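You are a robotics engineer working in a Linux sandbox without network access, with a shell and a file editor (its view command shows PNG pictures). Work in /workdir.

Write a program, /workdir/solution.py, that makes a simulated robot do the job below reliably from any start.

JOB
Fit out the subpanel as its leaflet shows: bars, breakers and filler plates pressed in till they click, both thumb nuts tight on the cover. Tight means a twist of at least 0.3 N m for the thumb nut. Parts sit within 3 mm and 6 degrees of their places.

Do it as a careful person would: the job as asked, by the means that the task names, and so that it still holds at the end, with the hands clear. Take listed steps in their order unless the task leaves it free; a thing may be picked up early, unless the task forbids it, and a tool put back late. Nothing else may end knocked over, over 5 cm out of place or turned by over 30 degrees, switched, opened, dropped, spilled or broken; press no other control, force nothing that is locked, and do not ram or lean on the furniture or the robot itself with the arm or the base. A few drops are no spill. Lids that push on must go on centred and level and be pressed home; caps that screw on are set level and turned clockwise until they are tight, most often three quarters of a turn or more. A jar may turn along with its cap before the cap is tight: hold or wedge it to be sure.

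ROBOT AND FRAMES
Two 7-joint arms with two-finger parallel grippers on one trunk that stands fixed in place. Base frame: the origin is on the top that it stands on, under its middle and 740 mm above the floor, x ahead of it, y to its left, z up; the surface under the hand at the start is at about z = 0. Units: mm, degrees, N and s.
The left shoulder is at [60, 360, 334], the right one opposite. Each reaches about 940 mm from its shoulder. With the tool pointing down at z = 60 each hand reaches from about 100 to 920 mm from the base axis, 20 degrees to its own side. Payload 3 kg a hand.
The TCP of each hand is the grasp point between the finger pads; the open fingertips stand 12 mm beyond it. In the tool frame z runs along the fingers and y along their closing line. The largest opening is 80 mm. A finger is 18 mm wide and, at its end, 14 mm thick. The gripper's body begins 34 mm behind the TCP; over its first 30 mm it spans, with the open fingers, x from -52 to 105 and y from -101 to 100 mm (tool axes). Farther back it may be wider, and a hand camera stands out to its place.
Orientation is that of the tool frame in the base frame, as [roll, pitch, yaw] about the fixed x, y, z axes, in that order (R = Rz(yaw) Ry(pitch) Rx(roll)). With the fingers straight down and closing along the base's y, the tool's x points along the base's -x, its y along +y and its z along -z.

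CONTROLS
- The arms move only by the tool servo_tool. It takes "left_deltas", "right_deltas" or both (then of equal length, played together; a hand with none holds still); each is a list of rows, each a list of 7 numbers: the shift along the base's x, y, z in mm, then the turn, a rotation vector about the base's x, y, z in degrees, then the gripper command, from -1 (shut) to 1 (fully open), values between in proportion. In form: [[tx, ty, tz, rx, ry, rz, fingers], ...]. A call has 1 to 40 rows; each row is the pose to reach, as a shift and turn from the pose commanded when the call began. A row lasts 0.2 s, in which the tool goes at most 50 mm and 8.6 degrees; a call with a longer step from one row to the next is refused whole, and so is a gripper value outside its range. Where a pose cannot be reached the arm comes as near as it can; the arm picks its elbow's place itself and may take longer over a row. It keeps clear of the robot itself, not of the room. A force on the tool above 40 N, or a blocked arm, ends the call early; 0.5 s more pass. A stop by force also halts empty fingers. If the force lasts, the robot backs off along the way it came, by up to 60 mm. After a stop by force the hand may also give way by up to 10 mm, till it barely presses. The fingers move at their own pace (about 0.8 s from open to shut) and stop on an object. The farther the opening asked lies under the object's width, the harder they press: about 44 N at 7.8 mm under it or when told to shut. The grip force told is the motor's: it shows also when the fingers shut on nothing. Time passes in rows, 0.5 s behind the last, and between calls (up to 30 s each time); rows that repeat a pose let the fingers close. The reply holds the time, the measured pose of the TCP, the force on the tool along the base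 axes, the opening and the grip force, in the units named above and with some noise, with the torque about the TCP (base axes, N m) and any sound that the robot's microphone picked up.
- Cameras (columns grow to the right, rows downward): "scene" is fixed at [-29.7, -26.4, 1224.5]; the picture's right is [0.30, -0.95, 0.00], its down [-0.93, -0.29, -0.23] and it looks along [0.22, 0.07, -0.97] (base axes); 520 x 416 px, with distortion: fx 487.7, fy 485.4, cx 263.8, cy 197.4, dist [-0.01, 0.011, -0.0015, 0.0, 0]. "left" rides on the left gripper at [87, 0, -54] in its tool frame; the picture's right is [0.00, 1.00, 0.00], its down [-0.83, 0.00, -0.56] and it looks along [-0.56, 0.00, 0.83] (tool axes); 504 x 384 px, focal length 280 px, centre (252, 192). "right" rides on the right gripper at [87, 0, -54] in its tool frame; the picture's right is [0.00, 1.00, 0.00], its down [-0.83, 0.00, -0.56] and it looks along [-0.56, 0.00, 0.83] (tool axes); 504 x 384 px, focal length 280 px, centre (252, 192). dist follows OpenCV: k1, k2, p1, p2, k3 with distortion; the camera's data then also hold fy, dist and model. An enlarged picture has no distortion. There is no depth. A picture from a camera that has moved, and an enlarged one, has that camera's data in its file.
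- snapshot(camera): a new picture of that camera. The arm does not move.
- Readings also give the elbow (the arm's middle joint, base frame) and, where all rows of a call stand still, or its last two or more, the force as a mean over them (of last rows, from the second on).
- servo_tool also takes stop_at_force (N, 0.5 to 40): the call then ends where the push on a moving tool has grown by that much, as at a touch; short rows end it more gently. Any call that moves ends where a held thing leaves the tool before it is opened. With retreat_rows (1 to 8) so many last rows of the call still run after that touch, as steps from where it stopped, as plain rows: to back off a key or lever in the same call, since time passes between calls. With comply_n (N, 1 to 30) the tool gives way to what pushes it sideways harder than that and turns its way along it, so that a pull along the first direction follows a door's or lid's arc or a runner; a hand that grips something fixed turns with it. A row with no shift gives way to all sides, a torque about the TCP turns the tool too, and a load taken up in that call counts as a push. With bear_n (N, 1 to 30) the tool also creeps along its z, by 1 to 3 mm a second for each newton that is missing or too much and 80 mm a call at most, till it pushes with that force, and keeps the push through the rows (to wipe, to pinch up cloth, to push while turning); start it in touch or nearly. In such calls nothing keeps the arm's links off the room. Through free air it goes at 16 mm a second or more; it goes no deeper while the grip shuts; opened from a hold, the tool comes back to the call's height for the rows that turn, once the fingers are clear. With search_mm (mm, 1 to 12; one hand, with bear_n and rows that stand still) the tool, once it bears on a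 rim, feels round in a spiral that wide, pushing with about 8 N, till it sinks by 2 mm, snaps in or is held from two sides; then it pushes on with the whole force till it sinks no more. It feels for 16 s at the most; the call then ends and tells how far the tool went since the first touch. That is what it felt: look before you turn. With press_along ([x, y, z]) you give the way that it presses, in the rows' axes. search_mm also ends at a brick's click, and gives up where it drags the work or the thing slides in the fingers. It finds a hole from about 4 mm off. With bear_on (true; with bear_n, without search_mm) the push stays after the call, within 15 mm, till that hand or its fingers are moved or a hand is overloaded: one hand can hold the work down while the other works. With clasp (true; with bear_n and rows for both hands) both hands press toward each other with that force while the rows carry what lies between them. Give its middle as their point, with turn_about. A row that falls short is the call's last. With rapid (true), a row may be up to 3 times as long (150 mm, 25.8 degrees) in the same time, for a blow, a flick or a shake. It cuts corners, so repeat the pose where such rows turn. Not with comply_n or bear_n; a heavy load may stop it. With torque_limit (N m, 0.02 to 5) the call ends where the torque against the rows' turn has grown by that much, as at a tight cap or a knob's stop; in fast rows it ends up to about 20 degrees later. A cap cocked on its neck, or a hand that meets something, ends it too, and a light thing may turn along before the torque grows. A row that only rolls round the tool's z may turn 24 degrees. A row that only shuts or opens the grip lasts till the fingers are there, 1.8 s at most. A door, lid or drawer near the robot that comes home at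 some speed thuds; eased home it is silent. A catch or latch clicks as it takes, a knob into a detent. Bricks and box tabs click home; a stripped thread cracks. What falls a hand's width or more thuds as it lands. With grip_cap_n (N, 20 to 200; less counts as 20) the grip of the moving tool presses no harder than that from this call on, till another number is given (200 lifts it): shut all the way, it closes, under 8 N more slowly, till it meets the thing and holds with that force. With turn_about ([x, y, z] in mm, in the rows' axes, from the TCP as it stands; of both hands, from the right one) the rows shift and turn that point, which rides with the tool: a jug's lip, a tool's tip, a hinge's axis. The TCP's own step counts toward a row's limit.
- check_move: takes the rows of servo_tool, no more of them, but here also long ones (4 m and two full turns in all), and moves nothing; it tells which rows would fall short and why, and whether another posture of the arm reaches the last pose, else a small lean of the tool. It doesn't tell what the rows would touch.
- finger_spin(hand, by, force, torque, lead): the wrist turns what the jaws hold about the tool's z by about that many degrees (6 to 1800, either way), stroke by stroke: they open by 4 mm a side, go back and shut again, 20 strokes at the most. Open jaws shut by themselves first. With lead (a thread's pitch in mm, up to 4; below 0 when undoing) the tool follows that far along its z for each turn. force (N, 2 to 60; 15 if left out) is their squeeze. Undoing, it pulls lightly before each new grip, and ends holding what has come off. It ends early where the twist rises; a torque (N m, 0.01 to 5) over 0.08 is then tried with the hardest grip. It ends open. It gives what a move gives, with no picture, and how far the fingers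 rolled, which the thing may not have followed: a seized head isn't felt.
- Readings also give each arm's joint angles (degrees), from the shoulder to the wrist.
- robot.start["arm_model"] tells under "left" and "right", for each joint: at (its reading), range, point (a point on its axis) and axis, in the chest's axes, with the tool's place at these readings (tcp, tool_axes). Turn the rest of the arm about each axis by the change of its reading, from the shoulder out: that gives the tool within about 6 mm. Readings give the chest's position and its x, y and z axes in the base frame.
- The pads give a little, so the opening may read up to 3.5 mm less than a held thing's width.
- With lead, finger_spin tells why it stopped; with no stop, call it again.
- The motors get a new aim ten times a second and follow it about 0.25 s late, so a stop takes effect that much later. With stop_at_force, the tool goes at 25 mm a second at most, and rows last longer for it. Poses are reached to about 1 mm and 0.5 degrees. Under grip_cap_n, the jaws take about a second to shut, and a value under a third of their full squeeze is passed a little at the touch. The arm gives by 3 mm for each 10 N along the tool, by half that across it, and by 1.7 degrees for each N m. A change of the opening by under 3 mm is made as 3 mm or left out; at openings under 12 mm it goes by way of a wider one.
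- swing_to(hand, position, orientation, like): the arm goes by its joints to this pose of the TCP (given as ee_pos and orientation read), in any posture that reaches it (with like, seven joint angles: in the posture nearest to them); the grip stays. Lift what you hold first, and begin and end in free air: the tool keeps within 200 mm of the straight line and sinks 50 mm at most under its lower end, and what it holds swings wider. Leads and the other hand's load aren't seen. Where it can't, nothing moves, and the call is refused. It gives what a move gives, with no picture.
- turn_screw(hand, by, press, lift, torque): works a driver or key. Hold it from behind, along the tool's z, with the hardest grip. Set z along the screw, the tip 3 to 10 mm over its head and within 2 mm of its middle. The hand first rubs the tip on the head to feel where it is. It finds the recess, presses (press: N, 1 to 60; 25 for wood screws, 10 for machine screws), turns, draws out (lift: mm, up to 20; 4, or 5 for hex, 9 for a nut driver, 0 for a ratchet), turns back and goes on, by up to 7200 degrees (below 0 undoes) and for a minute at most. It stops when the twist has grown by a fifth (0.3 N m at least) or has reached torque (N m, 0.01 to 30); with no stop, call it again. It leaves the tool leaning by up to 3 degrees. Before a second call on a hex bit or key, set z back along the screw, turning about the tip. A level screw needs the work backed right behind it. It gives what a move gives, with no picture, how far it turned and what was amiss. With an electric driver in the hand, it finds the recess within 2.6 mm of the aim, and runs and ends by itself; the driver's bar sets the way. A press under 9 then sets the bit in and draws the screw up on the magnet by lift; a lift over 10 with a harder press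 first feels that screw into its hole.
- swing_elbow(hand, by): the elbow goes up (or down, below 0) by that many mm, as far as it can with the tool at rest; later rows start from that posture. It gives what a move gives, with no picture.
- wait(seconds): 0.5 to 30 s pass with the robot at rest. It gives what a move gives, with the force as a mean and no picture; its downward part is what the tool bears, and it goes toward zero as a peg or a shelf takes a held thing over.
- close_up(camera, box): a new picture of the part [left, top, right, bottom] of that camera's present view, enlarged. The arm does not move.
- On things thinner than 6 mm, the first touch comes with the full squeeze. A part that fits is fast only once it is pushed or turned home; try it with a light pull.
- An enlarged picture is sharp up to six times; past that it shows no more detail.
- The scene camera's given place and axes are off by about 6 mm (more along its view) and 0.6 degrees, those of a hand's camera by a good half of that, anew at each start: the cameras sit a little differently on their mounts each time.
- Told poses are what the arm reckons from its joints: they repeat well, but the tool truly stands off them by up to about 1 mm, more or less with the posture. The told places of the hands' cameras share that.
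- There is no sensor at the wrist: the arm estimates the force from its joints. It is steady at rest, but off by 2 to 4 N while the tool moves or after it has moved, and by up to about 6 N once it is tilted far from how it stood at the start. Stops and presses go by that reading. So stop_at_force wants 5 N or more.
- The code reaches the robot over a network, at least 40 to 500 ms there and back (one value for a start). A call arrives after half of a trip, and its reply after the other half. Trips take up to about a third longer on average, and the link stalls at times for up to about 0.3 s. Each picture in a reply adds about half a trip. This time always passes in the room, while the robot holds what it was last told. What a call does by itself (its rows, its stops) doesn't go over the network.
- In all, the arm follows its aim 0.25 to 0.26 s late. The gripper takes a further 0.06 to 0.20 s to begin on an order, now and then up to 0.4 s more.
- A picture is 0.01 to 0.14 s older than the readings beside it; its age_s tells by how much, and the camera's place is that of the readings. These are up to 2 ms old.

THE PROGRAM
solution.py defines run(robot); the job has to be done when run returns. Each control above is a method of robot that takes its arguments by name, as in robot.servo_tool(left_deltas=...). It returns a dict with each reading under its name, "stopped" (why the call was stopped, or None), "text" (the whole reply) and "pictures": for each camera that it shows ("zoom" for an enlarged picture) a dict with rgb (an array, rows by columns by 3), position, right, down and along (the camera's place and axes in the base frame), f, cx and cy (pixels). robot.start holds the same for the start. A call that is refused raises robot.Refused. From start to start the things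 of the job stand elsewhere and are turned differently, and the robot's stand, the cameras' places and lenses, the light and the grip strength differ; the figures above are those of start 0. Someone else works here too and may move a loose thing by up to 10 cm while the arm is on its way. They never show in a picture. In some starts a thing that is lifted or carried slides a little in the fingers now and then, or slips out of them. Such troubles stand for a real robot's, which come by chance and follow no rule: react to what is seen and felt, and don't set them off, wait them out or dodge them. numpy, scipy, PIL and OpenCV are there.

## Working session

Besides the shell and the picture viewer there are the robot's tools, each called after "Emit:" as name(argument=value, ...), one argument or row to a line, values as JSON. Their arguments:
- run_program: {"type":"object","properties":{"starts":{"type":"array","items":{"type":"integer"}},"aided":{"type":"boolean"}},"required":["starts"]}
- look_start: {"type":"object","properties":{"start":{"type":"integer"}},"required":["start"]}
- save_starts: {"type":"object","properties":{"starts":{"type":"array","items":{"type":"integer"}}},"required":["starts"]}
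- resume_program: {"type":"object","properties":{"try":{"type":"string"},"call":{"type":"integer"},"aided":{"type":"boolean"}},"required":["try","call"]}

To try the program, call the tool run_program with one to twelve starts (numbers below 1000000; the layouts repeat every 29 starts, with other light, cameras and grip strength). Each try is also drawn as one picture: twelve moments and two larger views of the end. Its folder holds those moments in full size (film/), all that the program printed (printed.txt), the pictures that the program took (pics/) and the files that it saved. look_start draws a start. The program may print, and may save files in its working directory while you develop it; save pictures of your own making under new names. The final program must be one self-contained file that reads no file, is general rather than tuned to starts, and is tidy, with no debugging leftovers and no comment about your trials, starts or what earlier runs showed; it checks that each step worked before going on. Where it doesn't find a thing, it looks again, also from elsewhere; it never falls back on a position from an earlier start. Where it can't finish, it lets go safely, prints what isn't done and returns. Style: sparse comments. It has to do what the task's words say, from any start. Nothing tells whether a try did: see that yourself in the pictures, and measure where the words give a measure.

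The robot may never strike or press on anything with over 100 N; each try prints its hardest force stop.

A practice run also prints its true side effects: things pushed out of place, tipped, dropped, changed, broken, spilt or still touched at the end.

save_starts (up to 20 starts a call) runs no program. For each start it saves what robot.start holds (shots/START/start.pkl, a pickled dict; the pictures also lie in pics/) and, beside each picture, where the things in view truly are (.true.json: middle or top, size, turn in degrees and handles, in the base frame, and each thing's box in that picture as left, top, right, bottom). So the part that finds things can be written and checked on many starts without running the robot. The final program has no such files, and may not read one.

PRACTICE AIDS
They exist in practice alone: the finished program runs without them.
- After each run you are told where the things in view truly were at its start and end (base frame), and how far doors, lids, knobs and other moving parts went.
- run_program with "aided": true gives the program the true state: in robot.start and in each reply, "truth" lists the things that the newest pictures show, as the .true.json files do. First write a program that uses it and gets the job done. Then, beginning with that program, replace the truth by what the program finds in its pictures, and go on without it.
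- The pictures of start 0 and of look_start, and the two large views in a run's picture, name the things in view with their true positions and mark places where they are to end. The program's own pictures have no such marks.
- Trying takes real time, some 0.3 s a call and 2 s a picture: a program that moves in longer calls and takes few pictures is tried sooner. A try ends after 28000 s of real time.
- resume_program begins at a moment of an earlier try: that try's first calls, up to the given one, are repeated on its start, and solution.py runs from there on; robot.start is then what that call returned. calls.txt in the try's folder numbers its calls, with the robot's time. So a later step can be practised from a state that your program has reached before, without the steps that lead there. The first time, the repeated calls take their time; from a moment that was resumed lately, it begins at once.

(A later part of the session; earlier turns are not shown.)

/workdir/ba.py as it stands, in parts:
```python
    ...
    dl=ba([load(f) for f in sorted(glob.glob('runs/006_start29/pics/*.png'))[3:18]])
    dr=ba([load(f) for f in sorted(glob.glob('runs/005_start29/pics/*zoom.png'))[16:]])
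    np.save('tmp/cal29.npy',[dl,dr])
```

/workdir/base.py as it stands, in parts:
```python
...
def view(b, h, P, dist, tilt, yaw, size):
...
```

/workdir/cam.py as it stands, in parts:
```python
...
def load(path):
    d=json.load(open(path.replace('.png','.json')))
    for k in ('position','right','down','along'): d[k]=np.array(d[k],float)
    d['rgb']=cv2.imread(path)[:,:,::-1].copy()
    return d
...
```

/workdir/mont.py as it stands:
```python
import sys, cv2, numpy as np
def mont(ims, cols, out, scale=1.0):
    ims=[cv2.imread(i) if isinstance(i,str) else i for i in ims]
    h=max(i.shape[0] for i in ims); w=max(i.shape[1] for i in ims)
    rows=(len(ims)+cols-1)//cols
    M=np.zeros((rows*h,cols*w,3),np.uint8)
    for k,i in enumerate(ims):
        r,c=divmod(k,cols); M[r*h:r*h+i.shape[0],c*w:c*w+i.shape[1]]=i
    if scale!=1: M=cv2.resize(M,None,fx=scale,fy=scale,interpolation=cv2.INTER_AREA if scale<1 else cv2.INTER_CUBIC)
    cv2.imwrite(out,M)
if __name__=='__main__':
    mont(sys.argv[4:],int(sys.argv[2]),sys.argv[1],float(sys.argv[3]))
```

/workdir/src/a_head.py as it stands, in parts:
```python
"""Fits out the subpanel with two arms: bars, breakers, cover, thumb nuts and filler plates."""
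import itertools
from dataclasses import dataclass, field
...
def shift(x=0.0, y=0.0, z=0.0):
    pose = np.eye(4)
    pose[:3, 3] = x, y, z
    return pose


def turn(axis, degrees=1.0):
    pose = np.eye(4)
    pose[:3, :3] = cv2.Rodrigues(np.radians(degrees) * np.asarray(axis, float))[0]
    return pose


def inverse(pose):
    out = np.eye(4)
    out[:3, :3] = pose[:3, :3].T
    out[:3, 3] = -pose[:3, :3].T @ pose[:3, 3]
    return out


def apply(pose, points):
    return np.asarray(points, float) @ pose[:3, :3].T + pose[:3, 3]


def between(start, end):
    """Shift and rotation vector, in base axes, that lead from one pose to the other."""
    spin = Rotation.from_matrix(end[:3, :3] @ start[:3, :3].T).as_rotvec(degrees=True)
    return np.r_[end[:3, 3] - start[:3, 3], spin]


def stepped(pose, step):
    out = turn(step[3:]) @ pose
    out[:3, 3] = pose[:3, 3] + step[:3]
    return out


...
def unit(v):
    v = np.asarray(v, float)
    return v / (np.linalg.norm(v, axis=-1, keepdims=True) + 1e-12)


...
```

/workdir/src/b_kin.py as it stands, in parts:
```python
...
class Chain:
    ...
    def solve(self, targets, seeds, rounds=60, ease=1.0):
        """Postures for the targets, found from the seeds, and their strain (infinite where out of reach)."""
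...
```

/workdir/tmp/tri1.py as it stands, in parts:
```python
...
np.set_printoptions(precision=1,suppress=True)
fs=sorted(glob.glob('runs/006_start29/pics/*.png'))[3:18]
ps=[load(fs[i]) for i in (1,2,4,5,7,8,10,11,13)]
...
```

View /workdir/tmp/a.png

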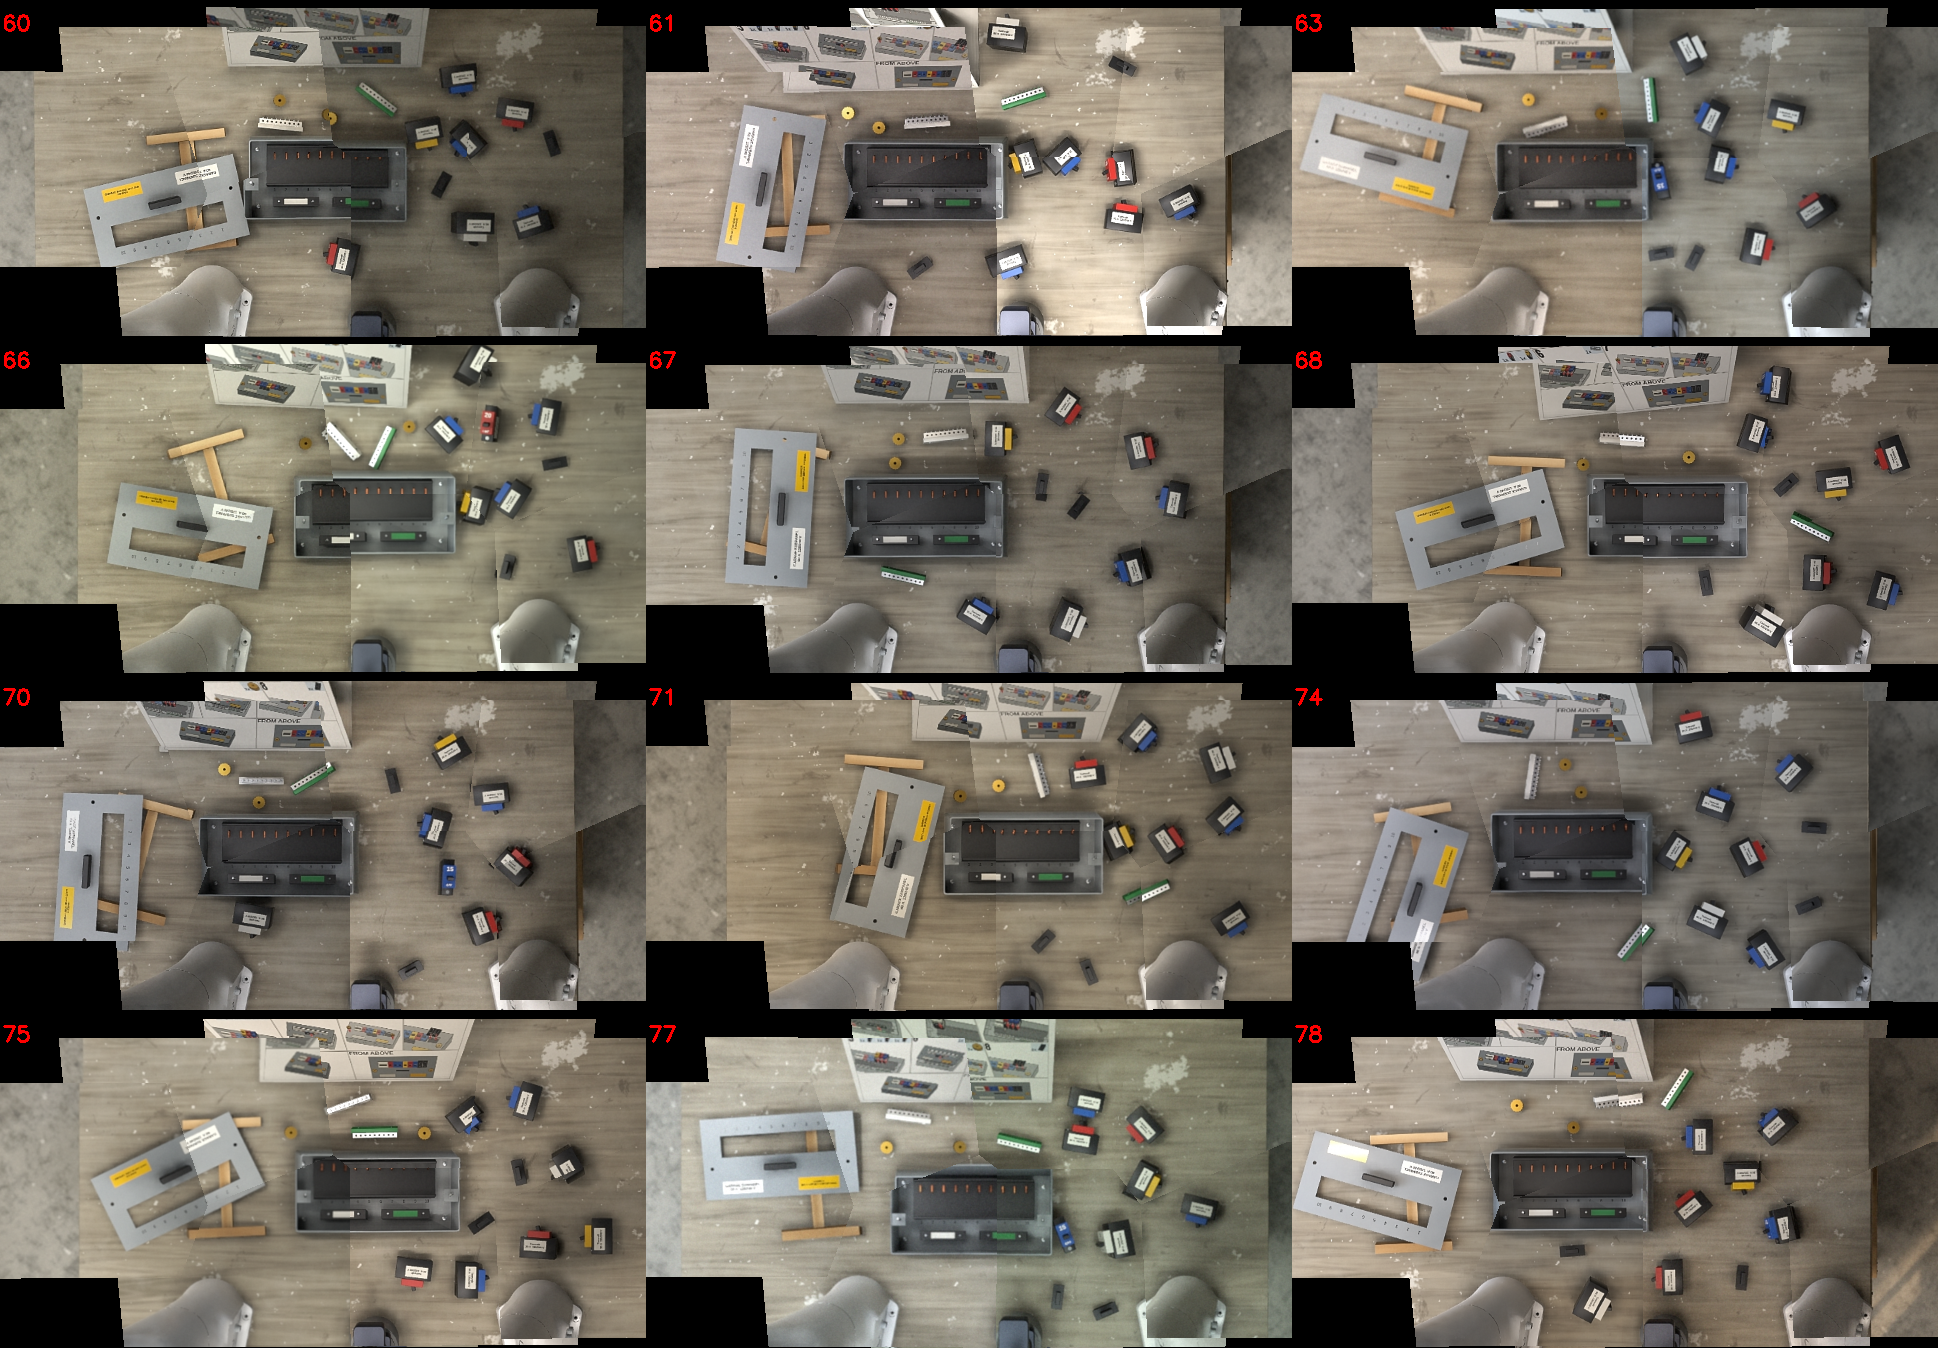

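```bash
cd /workdir && cat > src/c_shapes.py <<'E'


# ---------------------------------------------------------------- shapes

TABLE, BLACK, WHITE, RED, BLUE, YELLOW, GREEN, BRASS, COPPER, GREY, WOOD, METAL, ANY = range(13)


class Shape:
    """Painted blocks (paint, x span, y span, z span); an axis as a fifth entry makes a cylinder of one."""

    def __init__(self, *blocks):
        self.paints = np.array([block[0] for block in blocks])
        spans = np.array([block[1:4] for block in blocks], float)
        self.middles, self.halves = spans.mean(2), np.abs(spans[..., 1] - spans[..., 0]) / 2
        self.round = np.array([[len(block) > 4 and axis != block[4] for axis in range(3)] for block in blocks])
        self.low, self.high = spans.min((0, 2)), spans.max((0, 2))
        self.middle, self.radius = (self.low + self.high) / 2, np.linalg.norm(self.high - self.low) / 2
        self.corners = np.array(list(itertools.product(*zip(self.low, self.high))))

    def cast(self, origin, rays):
        """Distance along each ray to the first block, and that block's paint."""
        start, rays = origin - self.middles, rays[:, None] + 1e-9
        mid, half = -start / rays, self.halves / np.abs(rays)
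        near, far = (mid - half).max(2), (mid + half).min(2)
        for i in np.flatnonzero(self.round.any(1)):
            point, ray = start[i, self.round[i]], rays[:, 0, self.round[i]]
            square = (ray ** 2).sum(1)
            centre = -ray @ point / square
            spread = centre ** 2 - (point @ point - self.halves[i, self.round[i]][0] ** 2) / square
            spread = np.where(spread > 0, np.sqrt(np.abs(spread)), -1)
            near[:, i], far[:, i] = np.maximum(near[:, i], centre - spread), np.minimum(far[:, i], centre + spread)
        near[(near > far) | (near < 0)] = np.inf
        return near.min(1), self.paints[near.argmin(1)]

    def distance(self, points):
        """Signed distance of points from the surface."""
        best = np.full(points.shape[:-1], np.inf)
        for middle, half, curved in zip(self.middles, self.halves, self.round):
            if half.min() < 0.3:
                continue
            gap = np.abs(points - middle) - half
            if curved.any():
                radial = np.linalg.norm((points - middle)[..., curved], axis=-1) - half[curved][0]
                gap = np.stack([radial, gap[..., ~curved][..., 0]], -1)
            best = np.minimum(best, np.linalg.norm(np.maximum(gap, 0), axis=-1) + np.minimum(gap.max(-1), 0))
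        return best

    @functools.cached_property
    def edges(self):
        """Points along all edges, with the edges' directions."""
        points, ways = [], []
        spacing = np.clip(self.radius / 30, 1.2, 3.0)
        for middle, half, curved in zip(self.middles, self.halves, self.round):
            sides = [(-1, 1) if size > 0.3 else (0,) for size in half]
            if curved.any():
                angles = np.linspace(0, 2 * np.pi, int(2 * np.pi * half[curved][0] / spacing) + 8, endpoint=False)
                (a, b), axis = np.eye(3)[curved], np.argmin(curved)
                ring = np.outer(np.cos(angles), a) + np.outer(np.sin(angles), b)
                for side in sides[axis]:
                    points.append(middle + half * (ring + side * np.eye(3)[axis]))
                    ways.append(np.cross(np.eye(3)[axis], ring))
                continue
            for axis in np.flatnonzero(half > 1.6):
                along = np.linspace(-1, 1, int(2 * half[axis] / spacing) + 3)[1:-1]
                for corner in itertools.product(*[(0,) if k == axis else sides[k] for k in range(3)]):
                    points.append(middle + half * (corner + np.outer(along, np.eye(3)[axis])))
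                    ways.append(np.tile(np.eye(3)[axis], (len(along), 1)))
        points, ways = np.concatenate(points), np.concatenate(ways)
        outside = self.distance(points) > -0.2
        return points[outside], ways[outside]


def span(half, middle=0.0):
    return middle - half, middle + half


PITCH, ROW_Y, PLATE_Z, RIM_Z = 25.4, 28.0, 15.0, 62.0
HOLDER_X, HOLDER_Y, HOLDER_Z = 66.0, -52.0, 29.0
STUD_X, STUD_Y, STUD_TOP = 151.0, -20.0, 81.0
SLOTS = (np.arange(10) - 4.5) * PITCH


def breaker(paint, poles=1):
    half = poles * PITCH / 2 - 0.2
    return Shape((BLACK, span(half), span(38), (0, 44)),
                 (paint, span(half - 0.5), span(22), (44, 58)),
                 (BLACK, span(half - 7.5), (-7.5, 0), (58, 69.5)),
                 (WHITE, span(0.1, half), (-30, 17), (15, 37)))


def bar(paint, screws):
    return Shape((paint, span(50), span(8), (0, 10)),
                 (METAL, span(48), span(5), (10, 21)),
                 *[(screws, span(3, x), span(3), (21, 24), 2) for x in range(-40, 41, 10)],
                 *[(BLACK, span(2.4, x), span(0.1, y), span(2.4, 15.5), 1) for x in range(-40, 41, 10) for y in (-5, 5)])


def panel():
    blocks = [(GREY, span(168), span(88), (0, 3)), (BLACK, span(130), span(44, ROW_Y), (3, PLATE_Z))]
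    blocks += [(COPPER, span(1.2, x), span(7, 48.5), (PLATE_Z, 27)) for x in SLOTS]
    for side, paint in ((-1, WHITE), (1, GREEN)):
        x = side * HOLDER_X
        blocks += [(GREY, span(1, side * 169), span(90), (0, RIM_Z)), (GREY, span(168), span(1, side * 89), (0, RIM_Z)),
                   (BLACK, span(130), span(2.5, ROW_Y + side * 41.5), (PLATE_Z, 23)),
                   (BLACK, span(50, x), span(9, HOLDER_Y), (3, HOLDER_Z)),
                   (paint, span(25, x), span(6, HOLDER_Y), span(0.1, HOLDER_Z)),
                   (GREY, (side * 141, side * 168), span(12, STUD_Y), (RIM_Z - 3, RIM_Z - 1)),
                   (GREY, span(3, side * STUD_X), span(3, STUD_Y), (RIM_Z - 1, STUD_TOP), 2)]
    return Shape(*blocks)


SHAPES = {
    "white bar": bar(WHITE, METAL),
    "green bar": bar(GREEN, GREEN),
    "main breaker": breaker(WHITE, 2),
    "red breaker": breaker(RED),
    "blue breaker": breaker(BLUE),
    "yellow breaker": breaker(YELLOW),
    "filler plate": Shape((BLACK, span(11.5), span(22), (0, 8)),
                          (BLACK, span(12.5), span(28), (8, 10)),
                          (BLACK, span(5), span(14), (10, 22))),
    "thumb nut": Shape((BRASS, span(13.2), span(13.2), (0, 18), 2),
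                       *[(BLACK, span(3.2), span(3.2), span(0.1, z), 2) for z in (0, 18)]),
    "cover": Shape((GREY, span(170), (-90, ROW_Y - 23), (0, 3)), (GREY, span(170), (ROW_Y + 23, 90), (0, 3)),
                   *[(GREY, (side * 128, side * 170), span(23, ROW_Y), (0, 3)) for side in (-1, 1)],
                   (BLACK, span(35), span(7, -20), (3, 25)),
                   (WHITE, span(45, -85), span(14, -62), span(0.1, 3)),
                   (YELLOW, span(45, 85), span(14, -62), span(0.1, 3))),
    "panel": panel(),
}


@dataclass(eq=False)
class Thing:
    name: str
    pose: np.ndarray
    shape: Shape = None
    fitted: bool = False

    def __post_init__(self):
        self.shape = self.shape or SHAPES[self.name]

    @property
    def kind(self):
        return self.name.split()[-1]

    @property
    def middle(self):
        return apply(self.pose, self.shape.middle)

    def at(self, pose):
        return Thing(self.name, pose, self.shape)


BENCH = Thing("bench", np.eye(4), Shape((TABLE, (-100, 900), span(1000), (-40, 0))))


def cast(things, origin, rays):
    """Distance, paint and index of the first thing along each ray."""
    depth, paint, which = np.full(len(rays), np.inf), np.full(len(rays), ANY), np.full(len(rays), -1)
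    for index, thing in enumerate(things):
        towards = thing.middle - origin
        near = np.flatnonzero(towards @ towards - np.maximum(rays @ towards, 0) ** 2 < thing.shape.radius ** 2)
        if len(near):
            distance, colour = thing.shape.cast(apply(inverse(thing.pose), origin), rays[near] @ thing.pose[:3, :3])
            first = distance < depth[near]
            depth[near[first]], paint[near[first]], which[near[first]] = distance[first], colour[first], index
    return depth, paint, which
E
sed -i 's/^import itertools/import functools\nimport itertools/' src/a_head.py
cat > src/d_view.py <<'E'


# ---------------------------------------------------------------- pictures and edge fitting

# Typical colour of each paint, as a multiple of the bench's.
TINTS = np.array([[1, 1, 1], [0.35, 0.37, 0.44], [1.4, 1.48, 1.65], [1.15, 0.38, 0.4], [0.35, 0.6, 1.35],
                  [1.4, 1.15, 0.35], [0.4, 0.9, 0.6], [1.2, 0.95, 0.35], [1.1, 0.7, 0.5], [0.9, 1.05, 1.3],
                  [1.3, 1.1, 0.9], [1, 1.05, 1.15], [1, 1, 1]])


class Eye:
    """A hand's camera: how it truly sits on its mount, and how it sees the bench's colour."""

    MOUNT = np.array([[0, -0.8268, -0.5625, 87], [1, 0, 0, 0], [0, -0.5625, 0.8268, -54], [0, 0, 0, 1]])

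    def __init__(self):
        self.error = np.eye(4)
        self.bench = np.array([140.0, 130.0, 115.0])


class View:
    def __init__(self, picture, eye, opening=80.0):
        self.eye, self.rgb, self.focal = eye, picture["rgb"], picture["f"]
        self.centre = np.array([picture["cx"], picture["cy"]]) - 0.5
        self.size = np.array(self.rgb.shape[1::-1])
        self.told = shift(*picture["position"])
        self.told[:3, :3] = np.transpose([picture["right"], picture["down"], picture["along"]])
        self.smooth = cv2.GaussianBlur(self.rgb.astype(np.float32), (0, 0), 1.0)
        self.fingers = Thing("fingers", self.told @ inverse(Eye.MOUNT), fingers(opening, 1.0))

    @property
    def pose(self):
        return self.told @ self.eye.error

    def project(self, points, pose=None):
        local = apply(inverse(self.pose if pose is None else pose), points)
        return self.centre + self.focal * local[..., :2] / np.maximum(local[..., 2:], 1)

    def rays(self, pixels):
        flat = (pixels - self.centre) / self.focal
        return unit(np.concatenate([flat, np.ones_like(flat[..., :1])], -1)) @ self.pose[:3, :3].T

    def inside(self, pixels, margin=2):
        return ((pixels >= margin) & (pixels <= self.size - 1 - margin)).all(-1)


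def fingers(opening, margin=0.0):
    inner = opening / 2 - margin
    steps = [(9, 0, 14, -6, 12), (9.5, 7, 19, -14, -6), (10, 11, 24, -22, -14), (10.5, 11, 27, -36, -22)]
    return Shape(*[(ANY, span(half + margin), (side * (inner + near), side * (inner + far + 2 * margin)), (back, front + margin))
                   for half, near, far, back, front in steps for side in (-1, 1)])


def sample(image, pixels):
    return cv2.remap(image, pixels.astype(np.float32), None, cv2.INTER_LINEAR, borderMode=cv2.BORDER_REPLICATE)


@dataclass
class Edges:
    """Edge points of a model, and where across each the picture shows that edge."""
    view: View
    points: np.ndarray
    normals: np.ndarray
    found: np.ndarray
    scale: np.ndarray
    weight: np.ndarray

    def misses(self, pose, camera=None):
        pixels = self.view.project(apply(pose, self.points), camera)
        return ((pixels - self.found) * self.normals).sum(1) / self.scale


def find_edges(view, thing, others, reach):
    """Looks for each visible change of paint within `reach` mm of where the model has it."""
    local, ways = thing.shape.edges
    points, origin = apply(thing.pose, local), view.pose[:3, 3]
    across = np.cross(unit(points - origin), ways @ thing.pose[:3, :3].T)
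    keep = view.inside(view.project(points), 6) & (np.linalg.norm(across, axis=1) > 0.3)
    local, points, across = local[keep], points[keep], unit(across[keep])
    scene = [thing, view.fingers, *others]
    distance = np.linalg.norm(points - origin, axis=1)
    (depth_a, paint_a, hit_a), (depth_b, paint_b, hit_b) = (
        cast(scene, origin, unit(points + side * across - origin)) for side in (-0.25, 0.25))
    keep = ((np.minimum(depth_a, depth_b) > distance - 2) & (paint_a != paint_b)
            & ((hit_a == 0) | (hit_b == 0)) & (hit_a != 1) & (hit_b != 1))
    local, points, across, paint_a, paint_b = (v[keep] for v in (local, points, across, paint_a, paint_b))
    pixels = view.project(points)
    normals = view.project(points + across) - pixels
    tangents = unit(view.project(points + np.cross(across, unit(points - origin))) - pixels)
    normals -= tangents * (normals * tangents).sum(1, keepdims=True)
    scale, normals = np.linalg.norm(normals, axis=1), unit(normals)
    if not len(points):
        return Edges(view, local, normals, pixels, scale, scale)
    count = int(np.clip(reach * np.median(scale), 2, 30)) * 2 + 2
    steps = np.arange(-count, count + 1) / 2
    lines = pixels[:, None] + steps[:, None] * normals[:, None]
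    profile = sum(sample(view.smooth, lines + k * tangents[:, None]) for k in (-1.5, 0, 1.5)) / (3 * view.eye.bench)
    slope = np.gradient(profile, 0.5, axis=1)
    response = np.einsum("nkc,nc->nk", slope, unit(TINTS[paint_b] - TINTS[paint_a]))
    vague = (np.maximum(paint_a, paint_b) >= METAL) | (np.minimum(paint_a, paint_b) == TABLE) & np.isin(paint_a + paint_b, (BRASS, GREY))
    response[vague] = np.linalg.norm(slope[vague], axis=2)
    best = (response * np.exp(-0.5 * (2 * steps / count) ** 2))[:, 1:-1].argmax(1) + 1
    before, peak, after = (response[np.arange(len(best)), best + k] for k in (-1, 0, 1))
    offset = steps[best] + np.clip(0.25 * (after - before) / np.maximum(2 * peak - before - after, 1e-6), -0.75, 0.75)
    weight = np.clip(peak / 0.06 - 0.2, 0, 1) * (np.abs(best - count) < count - 1) * np.where(vague, 0.6, 1)
    return Edges(view, local, normals, pixels + offset[:, None] * normals, scale, weight)


RESTING, FREE = (50, 50, 0.02, 0.02, 0.02, 50), (50,) * 6


def nudged(pose, step, pivot):
    return shift(*(pivot + step[:3])) @ turn(step[3:]) @ shift(*-pivot) @ pose


def fit(thing, views, others, slack=RESTING, reaches=(4, 2.5, 1.5, 1)):
    """The pose that lays the model's edges on the pictures', and the share of the edges that were found there."""
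    step, pivot, share = np.zeros(6), thing.middle, 0.0
    for reach in reaches:
        found = [find_edges(view, thing.at(nudged(thing.pose, step, pivot)), others, reach) for view in views]
        weight = np.concatenate([edges.weight for edges in found])
        if weight.sum() < 8:
            return thing.pose, 0.0

        def misses(trial):
            return np.concatenate([edges.misses(nudged(thing.pose, trial, pivot)) for edges in found])

        step = robust_solve(misses, step, weight, reach / 4, slack)
        tolerance = np.concatenate([np.maximum(0.7, 0.8 / edges.scale) for edges in found])
        share = np.mean((np.abs(misses(step)) < tolerance) & (weight > 0.1))
    return nudged(thing.pose, step, pivot), share


def robust_solve(misses, guess, weight, spread, slack):
    """Gauss-Newton with Cauchy weights; `slack` is how far each unknown may plausibly lie from zero."""
    miss = misses(guess)
    jacobian = np.transpose([(misses(guess + 0.01 * probe) - miss) / 0.01 for probe in np.eye(len(guess))])
    prior, step = 1 / np.square(slack), np.zeros(len(guess))
    for width in (4 * spread, 2 * spread, spread, spread, spread):
        trust = weight / (1 + ((miss + jacobian @ step) / width) ** 2)
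        step = -np.linalg.solve(jacobian.T * trust @ jacobian + np.diag(prior), jacobian.T * trust @ miss + prior * guess)
    return guess + step


def calibrate(panel, views):
    """Corrects the mount of the views' camera and the panel's pose together."""
    eye, pivot = views[0].eye, panel.middle
    slack = np.r_[RESTING, 10, 10, 10, 1, 1, 1]
    for reach in (8, 6, 4, 2.5, 1.5, 1, 1):
        found = [find_edges(view, panel, [BENCH], reach) for view in views]

        def misses(trial):
            pose, error = nudged(panel.pose, trial[:6], pivot), stepped(eye.error, trial[6:])
            return np.concatenate([edges.misses(pose, edges.view.told @ error) for edges in found])

        step = robust_solve(misses, np.zeros(12), np.concatenate([edges.weight for edges in found]), reach / 4, slack)
        panel.pose, eye.error = nudged(panel.pose, step[:6], pivot), stepped(eye.error, step[6:])
E
cat > dev.py <<'E'
import glob,json,sys,time,pickle
for _f in sorted(glob.glob('/workdir/src/[a-w]_*.py')): exec(compile(open(_f).read(),_f,'exec'))
from cam import load
from mont import mont
np.set_printoptions(precision=2,suppress=True,linewidth=200)
def pics(run): return sorted(glob.glob(run+'/pics/*.png'),key=lambda f:int(f.split('/')[-1].split('_')[0]))
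def overlay(view,thing,others=(BENCH,),reach=1.5,scale=1,im=None):
    e=find_edges(view,thing,others,reach)
    if im is None: im=cv2.resize(view.rgb[:,:,::-1],None,fx=scale,fy=scale,interpolation=cv2.INTER_CUBIC)
    m=e.misses(thing.pose)
    for p,r,w in zip(view.project(apply(thing.pose,e.points)),m,e.weight):
        cv2.circle(im,tuple(np.round(((p+.5)*scale-.5)*16).astype(int).tolist()),14,(0,255,0) if abs(r)<.5 and w>.1 else (0,0,255),-1,cv2.LINE_AA,4)
    return im
def v6(T): return between(np.eye(4),T)
E
cat > tmp/dims.py <<'E'
import sys; sys.path.insert(0,'.')
from dev import *
def fitdims(make,d0,sets,eyes,slack=RESTING,name='x',cam=(10,10,10,1,1,1),reaches=(6,4,3,2,1.5,1,1,1)):
    """sets: list of (pose, views)"""
    keys=list(d0); d=np.array([d0[k] for k in keys],float); poses=[s[0] for s in sets]
    for it,reach in enumerate(reaches):
        sh=make(**dict(zip(keys,d)))
        F=[]
        for i,(p,(_,vs)) in enumerate(zip(poses,sets)):
            for v in vs:
                e=find_edges(v,Thing(name,p,sh),[BENCH],reach)
                fr=(e.points[:,None]-sh.middles)/sh.halves
                on=(abs(abs(fr)-1)<1e-6)|(sh.halves<.3)&(abs(fr)<1e-6)
                rad=abs((fr**2*sh.round).sum(2)-1)<1e-6
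                ok=(abs(fr)<1+1e-6).all(2)&(np.where(sh.round.any(1),rad&(on&~sh.round).any(2),on.sum(2)>=2))
                b=ok.argmax(1); F.append((i,e,b,fr[np.arange(len(b)),b]))
        n=len(d); m=6*len(poses); piv=[apply(p,sh.middle) for p in poses]
        def misses(t):
            s=make(**dict(zip(keys,d+t[:n]))); out=[]
            for i,e,b,fr in F:
                e.points=s.middles[b]+fr*s.halves[b]; k=eyes.index(e.view.eye)
                out.append(e.misses(nudged(poses[i],t[n+6*i:n+6*i+6],piv[i]),e.view.told@stepped(e.view.eye.error,t[n+m+6*k:n+m+6*k+6])))
            return np.concatenate(out)
        w=np.concatenate([f[1].weight for f in F])
        t=robust_solve(misses,np.zeros(n+m+6*len(eyes)),w,reach/4,np.r_[[.01 if it<2 else 3]*n,list(slack)*len(poses),list(cam)*len(eyes)])
        r=misses(t); d=d+t[:n]; poses=[nudged(p,t[n+6*i:n+6*i+6],piv[i]) for i,p in enumerate(poses)]
        for k,e in enumerate(eyes): e.error=stepped(e.error,t[n+m+6*k:n+m+6*k+6])
    print(name,'median',np.median(abs(r[w>.3])).round(3),{k:round(float(x),2) for k,x in zip(keys,d)})
    return make(**dict(zip(keys,d))),poses
def mk_panel(W,H,rim,px,ry,rw,pz,rz,fz,pitch,sy,sh,sz,hx,hy,hz,hl,hw,ll,lw,sw):
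    b=[(GREY,span(W-2),span(H-2),(0,fz)),(BLACK,span(px),span(rw,ry),(fz,pz))]
    b+=[(COPPER,span(sw,x*pitch),span(sh,sy),(pz,sz)) for x in np.arange(10)-4.5]
    for s,p in ((-1,WHITE),(1,GREEN)):
        b+=[(GREY,span(1,s*(W-1)),span(H),(0,rim)),(GREY,span(W-2),span(1,s*(H-1)),(0,rim)),(BLACK,span(px),span(2.5,ry+s*(rw-2.5)),(pz,rz)),
            (BLACK,span(hl,s*hx),span(hw,hy),(fz,hz)),(p,span(ll,s*hx),span(lw,hy),span(.1,hz)),(GREY,(s*141,s*168),span(12,-20),(59,61))]
    return Shape(*b)
if __name__=='__main__':
    eye=Eye()
    vs=[View(load(f),eye) for f in pics('runs/006_start29')[3:18] if 'zoom' in f]+[View(load(f),eye) for f in pics('runs/005_start29')[3:17]]
    P=Thing('panel',shift(325.5,200.4,0)@turn(Z,-90.5))
    t=time.time(); calibrate(P,vs[:10]); print(time.time()-t,v6(P.pose),v6(eye.error))
    sh,ps=fitdims(mk_panel,dict(W=170,H=90,rim=62,px=130,ry=28,rw=44,pz=15,rz=23,fz=3,pitch=25.4,sy=48.5,sh=7,sz=27,hx=66,hy=-52,hz=29,hl=50,hw=9,ll=25,lw=6,sw=1.2),[(P.pose,vs)],[eye],reaches=(3,2,2,1.5,1,1,1))
    print(v6(ps[0]),v6(eye.error))
    for v in vs[:10]:
        p,s=fit(Thing('panel',ps[0],sh),[v],[BENCH]); print(between(ps[0],p),round(s,2))
    mont([overlay(vs[i],Thing('panel',ps[0],sh),scale=1.5) for i in (0,3,4,7)],2,'tmp/a.png')
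E
python3 tmp/dims.py
```

```text
1.5467448234558105 [324.98 200.57   0.02  -0.02  -0.08 -90.46] [-2.48 -0.56 -9.4  -0.02 -0.23  0.47]
x median 0.17 {'W': 169.49, 'H': 89.71, 'rim': 60.53, 'px': 131.1, 'ry': 28.04, 'rw': 44.19, 'pz': 14.41, 'rz': 22.96, 'fz': 2.76, 'pitch': 25.39, 'sy': 47.57, 'sh': 4.93, 'sz': 27.32, 'hx': 66.02, 'hy': -52.11, 'hz': 29.23, 'hl': 49.8, 'hw': 9.95, 'll': 25.11, 'lw': 6.13, 'sw': 0.92}
[325.23 200.4    0.01   0.05  -0.09 -90.41] [-2.57 -1.28 -7.51 -0.1  -0.19  0.43]
[-0.03  0.22  0.    0.    0.    0.06] 0.59
[-0.1   0.15  0.   -0.    0.   -0.03] 0.87
[ 0.17  0.02 -0.   -0.   -0.    0.02] 0.85
[ 0.16  0.02 -0.    0.    0.   -0.07] 0.91
[ 0.11  0.1  -0.   -0.    0.   -0.  ] 0.7
[-0.04  0.11  0.   -0.    0.   -0.01] 0.85
[-0.17 -0.12 -0.   -0.   -0.    0.04] 0.61
[-0.27 -0.01 -0.    0.   -0.   -0.09] 0.68
[-0.    0.17  0.   -0.   -0.    0.01] 0.87
[ 0.04  0.17 -0.    0.    0.   -0.03] 0.96
```

View /workdir/tmp/a.png

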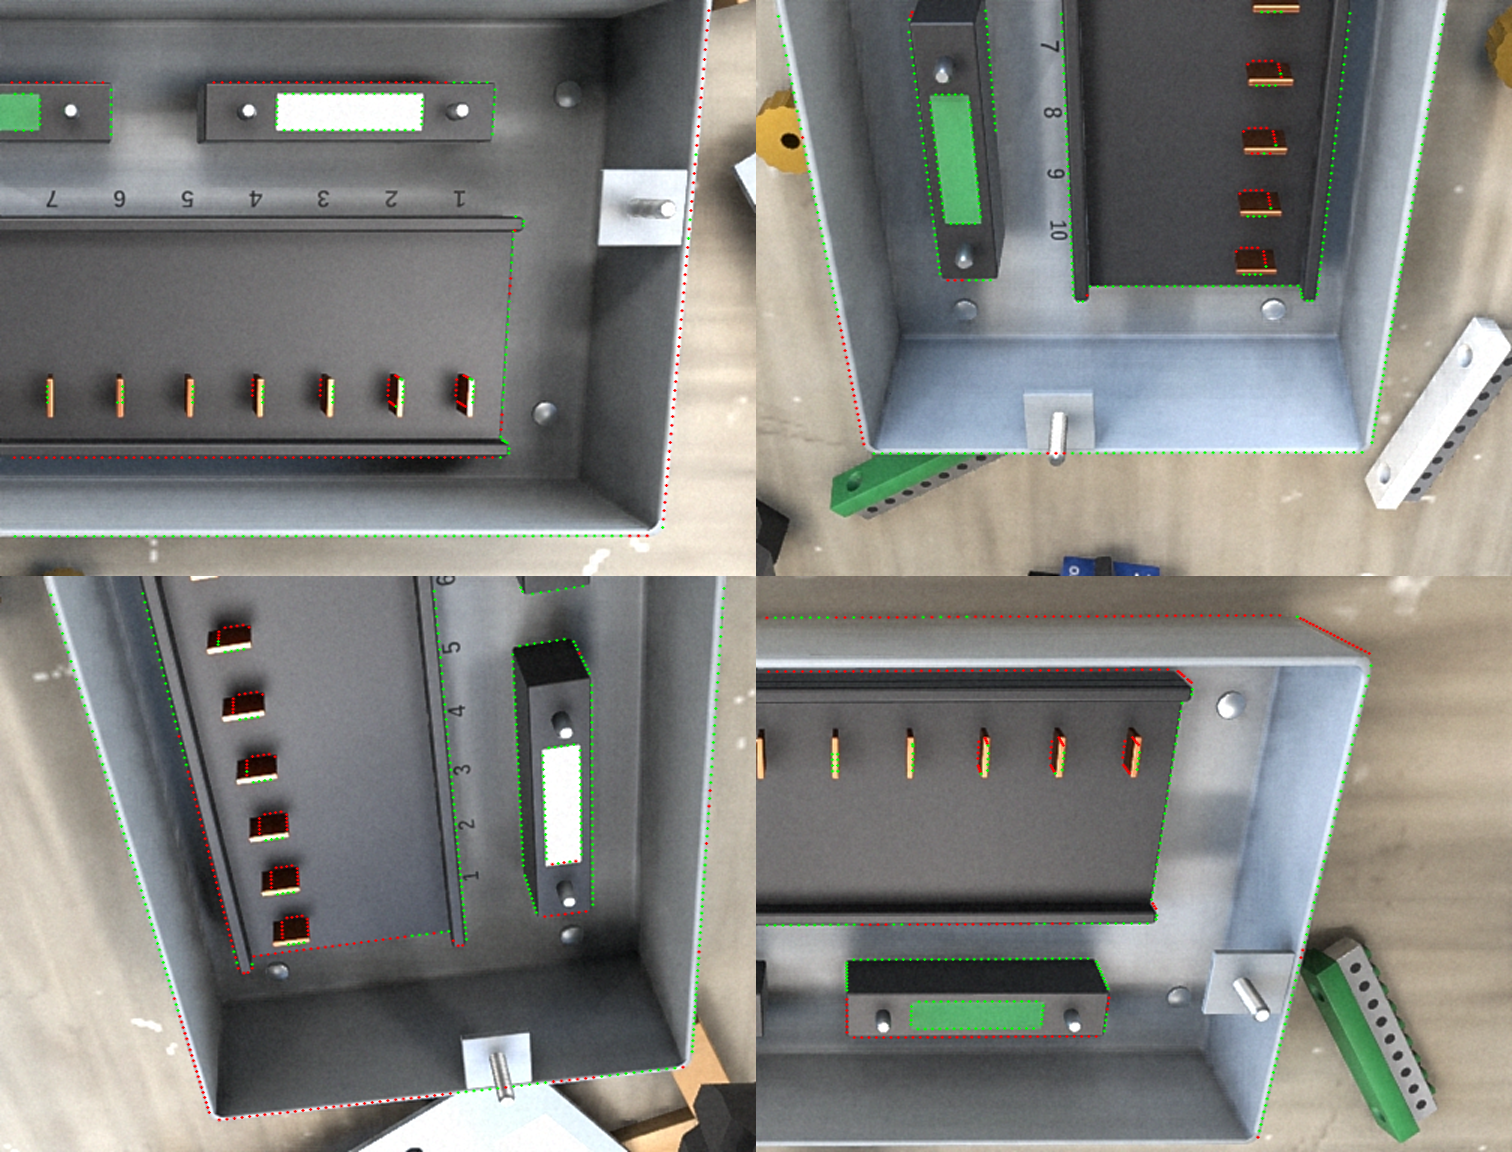

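```bash
cd /workdir && python3 - <<'E'
import re
s=open('src/c_shapes.py').read()
s=s.replace("25.4, 28.0, 15.0, 62.0","25.4, 28.0, 15.0, 61.0")
s=s.replace("(BLACK, span(130), span(44, ROW_Y), (3, PLATE_Z))]","(BLACK, span(131), span(44.2, ROW_Y), (3, PLATE_Z))]")
s=s.replace("    blocks += [(COPPER, span(1.2, x), span(7, 48.5), (PLATE_Z, 27)) for x in SLOTS]","    blocks += [(paint, span(1.1, x), span(7, 48.5), z) for x in SLOTS for paint, z in ((BLACK, (PLATE_Z, 27)), (COPPER, span(0.1, 27)))]")
s=s.replace("(BLACK, span(130), span(2.5, ROW_Y + side * 41.5)","(BLACK, span(131), span(2.7, ROW_Y + side * 41.5)").replace("span(9, HOLDER_Y)","span(10, HOLDER_Y)").replace("(RIM_Z - 3, RIM_Z - 1)","(RIM_Z - 2, RIM_Z)").replace("(RIM_Z - 1, STUD_TOP)","(RIM_Z, STUD_TOP)")
open('src/c_shapes.py','w').write(s)
E
cat >> dev.py <<'E'
NAMES={'white neutral bar':'white bar','green ground bar':'green bar','white main breaker':'main breaker','subpanel cover':'cover'}
def truth_poses(t):
    """candidate poses of a truth entry"""
    n=NAMES.get(t['name'],t['name'])
    if n not in SHAPES: return n,[]
    sh=SHAPES[n]; c=np.array(t['centre'],float)
    if 'breaker' in n and t['tilt']>45: Rs=[turn(Z,t['yaw']+k)@turn(Y,-90) for k in range(0,360,10)]; c[2]=sh.halves[0][0]
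    elif 'bar' in n and t['tilt']>45: Rs=[turn(Z,t['yaw'])@turn(X,s*t['tilt']) for s in (1,-1)]; c[2]=7.4
    else: Rs=[turn(Z,t['yaw'])]
    return n,[shift(*c)@R@shift(*-sh.middle) for R in Rs]
E
cat > tmp/dims2.py <<'E'
import sys; sys.path.insert(0,'tmp')
from dims import *
eye=Eye(); eye.bench=np.array([150,135,120.])
V={int(f[-12:-9]):View(load(f),eye) for f in pics('runs/005_start29')[3:]}
def mk_br(hw,hl,bz,cw,cl,cz,tw,t0,t1,tz,l0,l1,lz0,lz1):
    return Shape((BLACK,span(hw),span(hl),(0,bz)),(PAINT,span(cw),span(cl),(bz,cz)),(BLACK,span(tw),(t0,t1),(cz,tz)),(WHITE,span(.1,hw),(l0,l1),(lz0,lz1)))
def best(t,vs):
    n,c=truth_poses(t); r=[fit(Thing(n,p),vs[:1],[BENCH],reaches=(8,6,4,2)) for p in c]
    return max(r,key=lambda x:x[1])[0]
ims=[]
PAINT=BLUE
s1=[V[29],V[32],V[34]]; s2=[V[47],V[44]]
sets=[(best(dict(name='blue breaker',centre=[316,-134,12],yaw=99,tilt=90),s1),s1),(best(dict(name='blue breaker',centre=[145,169,35],yaw=157,tilt=0),s2),s2)]
sh,ps=fitdims(mk_br,dict(hw=12.5,hl=38,bz=44,cw=12,cl=22,cz=58,tw=5,t0=-7.5,t1=0,tz=69.5,l0=-30,l1=17,lz0=15,lz1=37),sets,[eye],reaches=(8,6,4,3,2,2,1.5,1,1,1))
print(v6(eye.error),[apply(p,sh.middle) for p in ps],[np.degrees(np.arctan2(p[1,1],p[0,1])) for p in ps])
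ims+=[overlay(V[29],Thing('x',ps[0],sh)),overlay(V[44],Thing('x',ps[1],sh))]
fix=(.01,)*6
PAINT=WHITE
s1=[V[60],V[58],V[63]]
sh,ps=fitdims(mk_br,dict(hw=25.2,hl=38,bz=44,cw=24.7,cl=22,cz=58,tw=17.7,t0=-7.5,t1=0,tz=69.5,l0=-30,l1=17,lz0=15,lz1=37),[(best(dict(name='white main breaker',centre=[454,-308,25],yaw=40,tilt=90),s1),s1)],[eye],cam=fix)
ims+=[overlay(V[60],Thing('x',ps[0],sh))]
def mk_f(a,b,c,d,e,f,g,h,i): return Shape((BLACK,span(a),span(b),(0,c)),(BLACK,span(d),span(e),(c,f)),(BLACK,span(g),span(h),(f,i)))
s1=[V[53],V[51],V[56]]
sh,ps=fitdims(mk_f,dict(a=11.5,b=22,c=8,d=12.5,e=28,f=10,g=5,h=14,i=22),[(best(dict(name='filler plate',centre=[458,-213,11],yaw=49,tilt=0),s1),s1)],[eye],cam=fix)
for v in s1:
    im=cv2.convertScaleAbs(v.rgb[:,:,::-1],alpha=2)
    for p in v.project(apply(ps[0],sh.edges[0])): cv2.circle(im,tuple(np.round(p).astype(int).tolist()),0,(0,255,0))
    ims.append(im)
def mk_bar(L,W,bz,rl,rw,rz,sr,sz,hr,hz,p):
    return Shape((PAINT,span(L),span(W),(0,bz)),(METAL,span(rl),span(rw),(bz,rz)),*[(GREEN if PAINT==GREEN else METAL,span(sr,x*p),span(sr),(rz,sz),2) for x in range(-4,5)],*[(BLACK,span(hr,x*p),span(.1,y*rw),span(hr,hz),1) for x in range(-4,5) for y in (-1,1)])
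for PAINT,s1,t in ((GREEN,[V[39],V[36],V[41]],dict(name='green ground bar',centre=[247,-35,7],yaw=33,tilt=102)),(WHITE,[V[67],V[65]],dict(name='white neutral bar',centre=[461,-9,7],yaw=71,tilt=102))):
    sh,ps=fitdims(mk_bar,dict(L=50,W=8,bz=10,rl=48,rw=5,rz=21,sr=3,sz=24,hr=2.4,hz=15.5,p=10),[(best(t,s1),s1)],[eye],cam=fix)
    ims+=[overlay(v,Thing('x',ps[0],sh)) for v in s1[:2]]
mont(ims[:9],3,'tmp/a.png')
E
python3 tmp/dims2.py
```

```text
x median 0.114 {'hw': 12.45, 'hl': 37.75, 'bz': 44.49, 'cw': 12.53, 'cl': 22.81, 'cz': 57.81, 'tw': 6.25, 't0': -9.09, 't1': -1.82, 'tz': 68.58, 'l0': -29.5, 'l1': 17.28, 'lz0': 15.68, 'lz1': 38.12}
[-0.52 -4.01 -8.49 -0.79  0.1   0.26] [array([ 316.2 , -132.92,   12.5 ]), array([146.02, 170.53,  34.55])] [np.float64(-11.062464476302278), np.float64(-112.65065942766039)]
x median 0.13 {'hw': 25.11, 'hl': 37.47, 'bz': 43.52, 'cw': 25.03, 'cl': 22.63, 'cz': 57.59, 'tw': 19.64, 't0': -8.26, 't1': -2.41, 'tz': 67.91, 'l0': -29.38, 'l1': 17.55, 'lz0': 15.42, 'lz1': 37.73}
x median 0.077 {'a': 11.0, 'b': 23.35, 'c': 7.54, 'd': 12.3, 'e': 28.0, 'f': 10.12, 'g': 5.09, 'h': 13.61, 'i': 21.58}
x median 0.174 {'L': 50.39, 'W': 9.29, 'bz': 9.34, 'rl': 47.76, 'rw': 5.95, 'rz': 21.14, 'sr': 6.69, 'sz': 23.4, 'hr': 2.31, 'hz': 15.51, 'p': 10.08}
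x median 0.09 {'L': 50.14, 'W': 6.89, 'bz': 9.74, 'rl': 47.82, 'rw': 5.56, 'rz': 21.91, 'sr': 0.5, 'sz': 25.28, 'hr': 2.32, 'hz': 16.16, 'p': 10.04}
```

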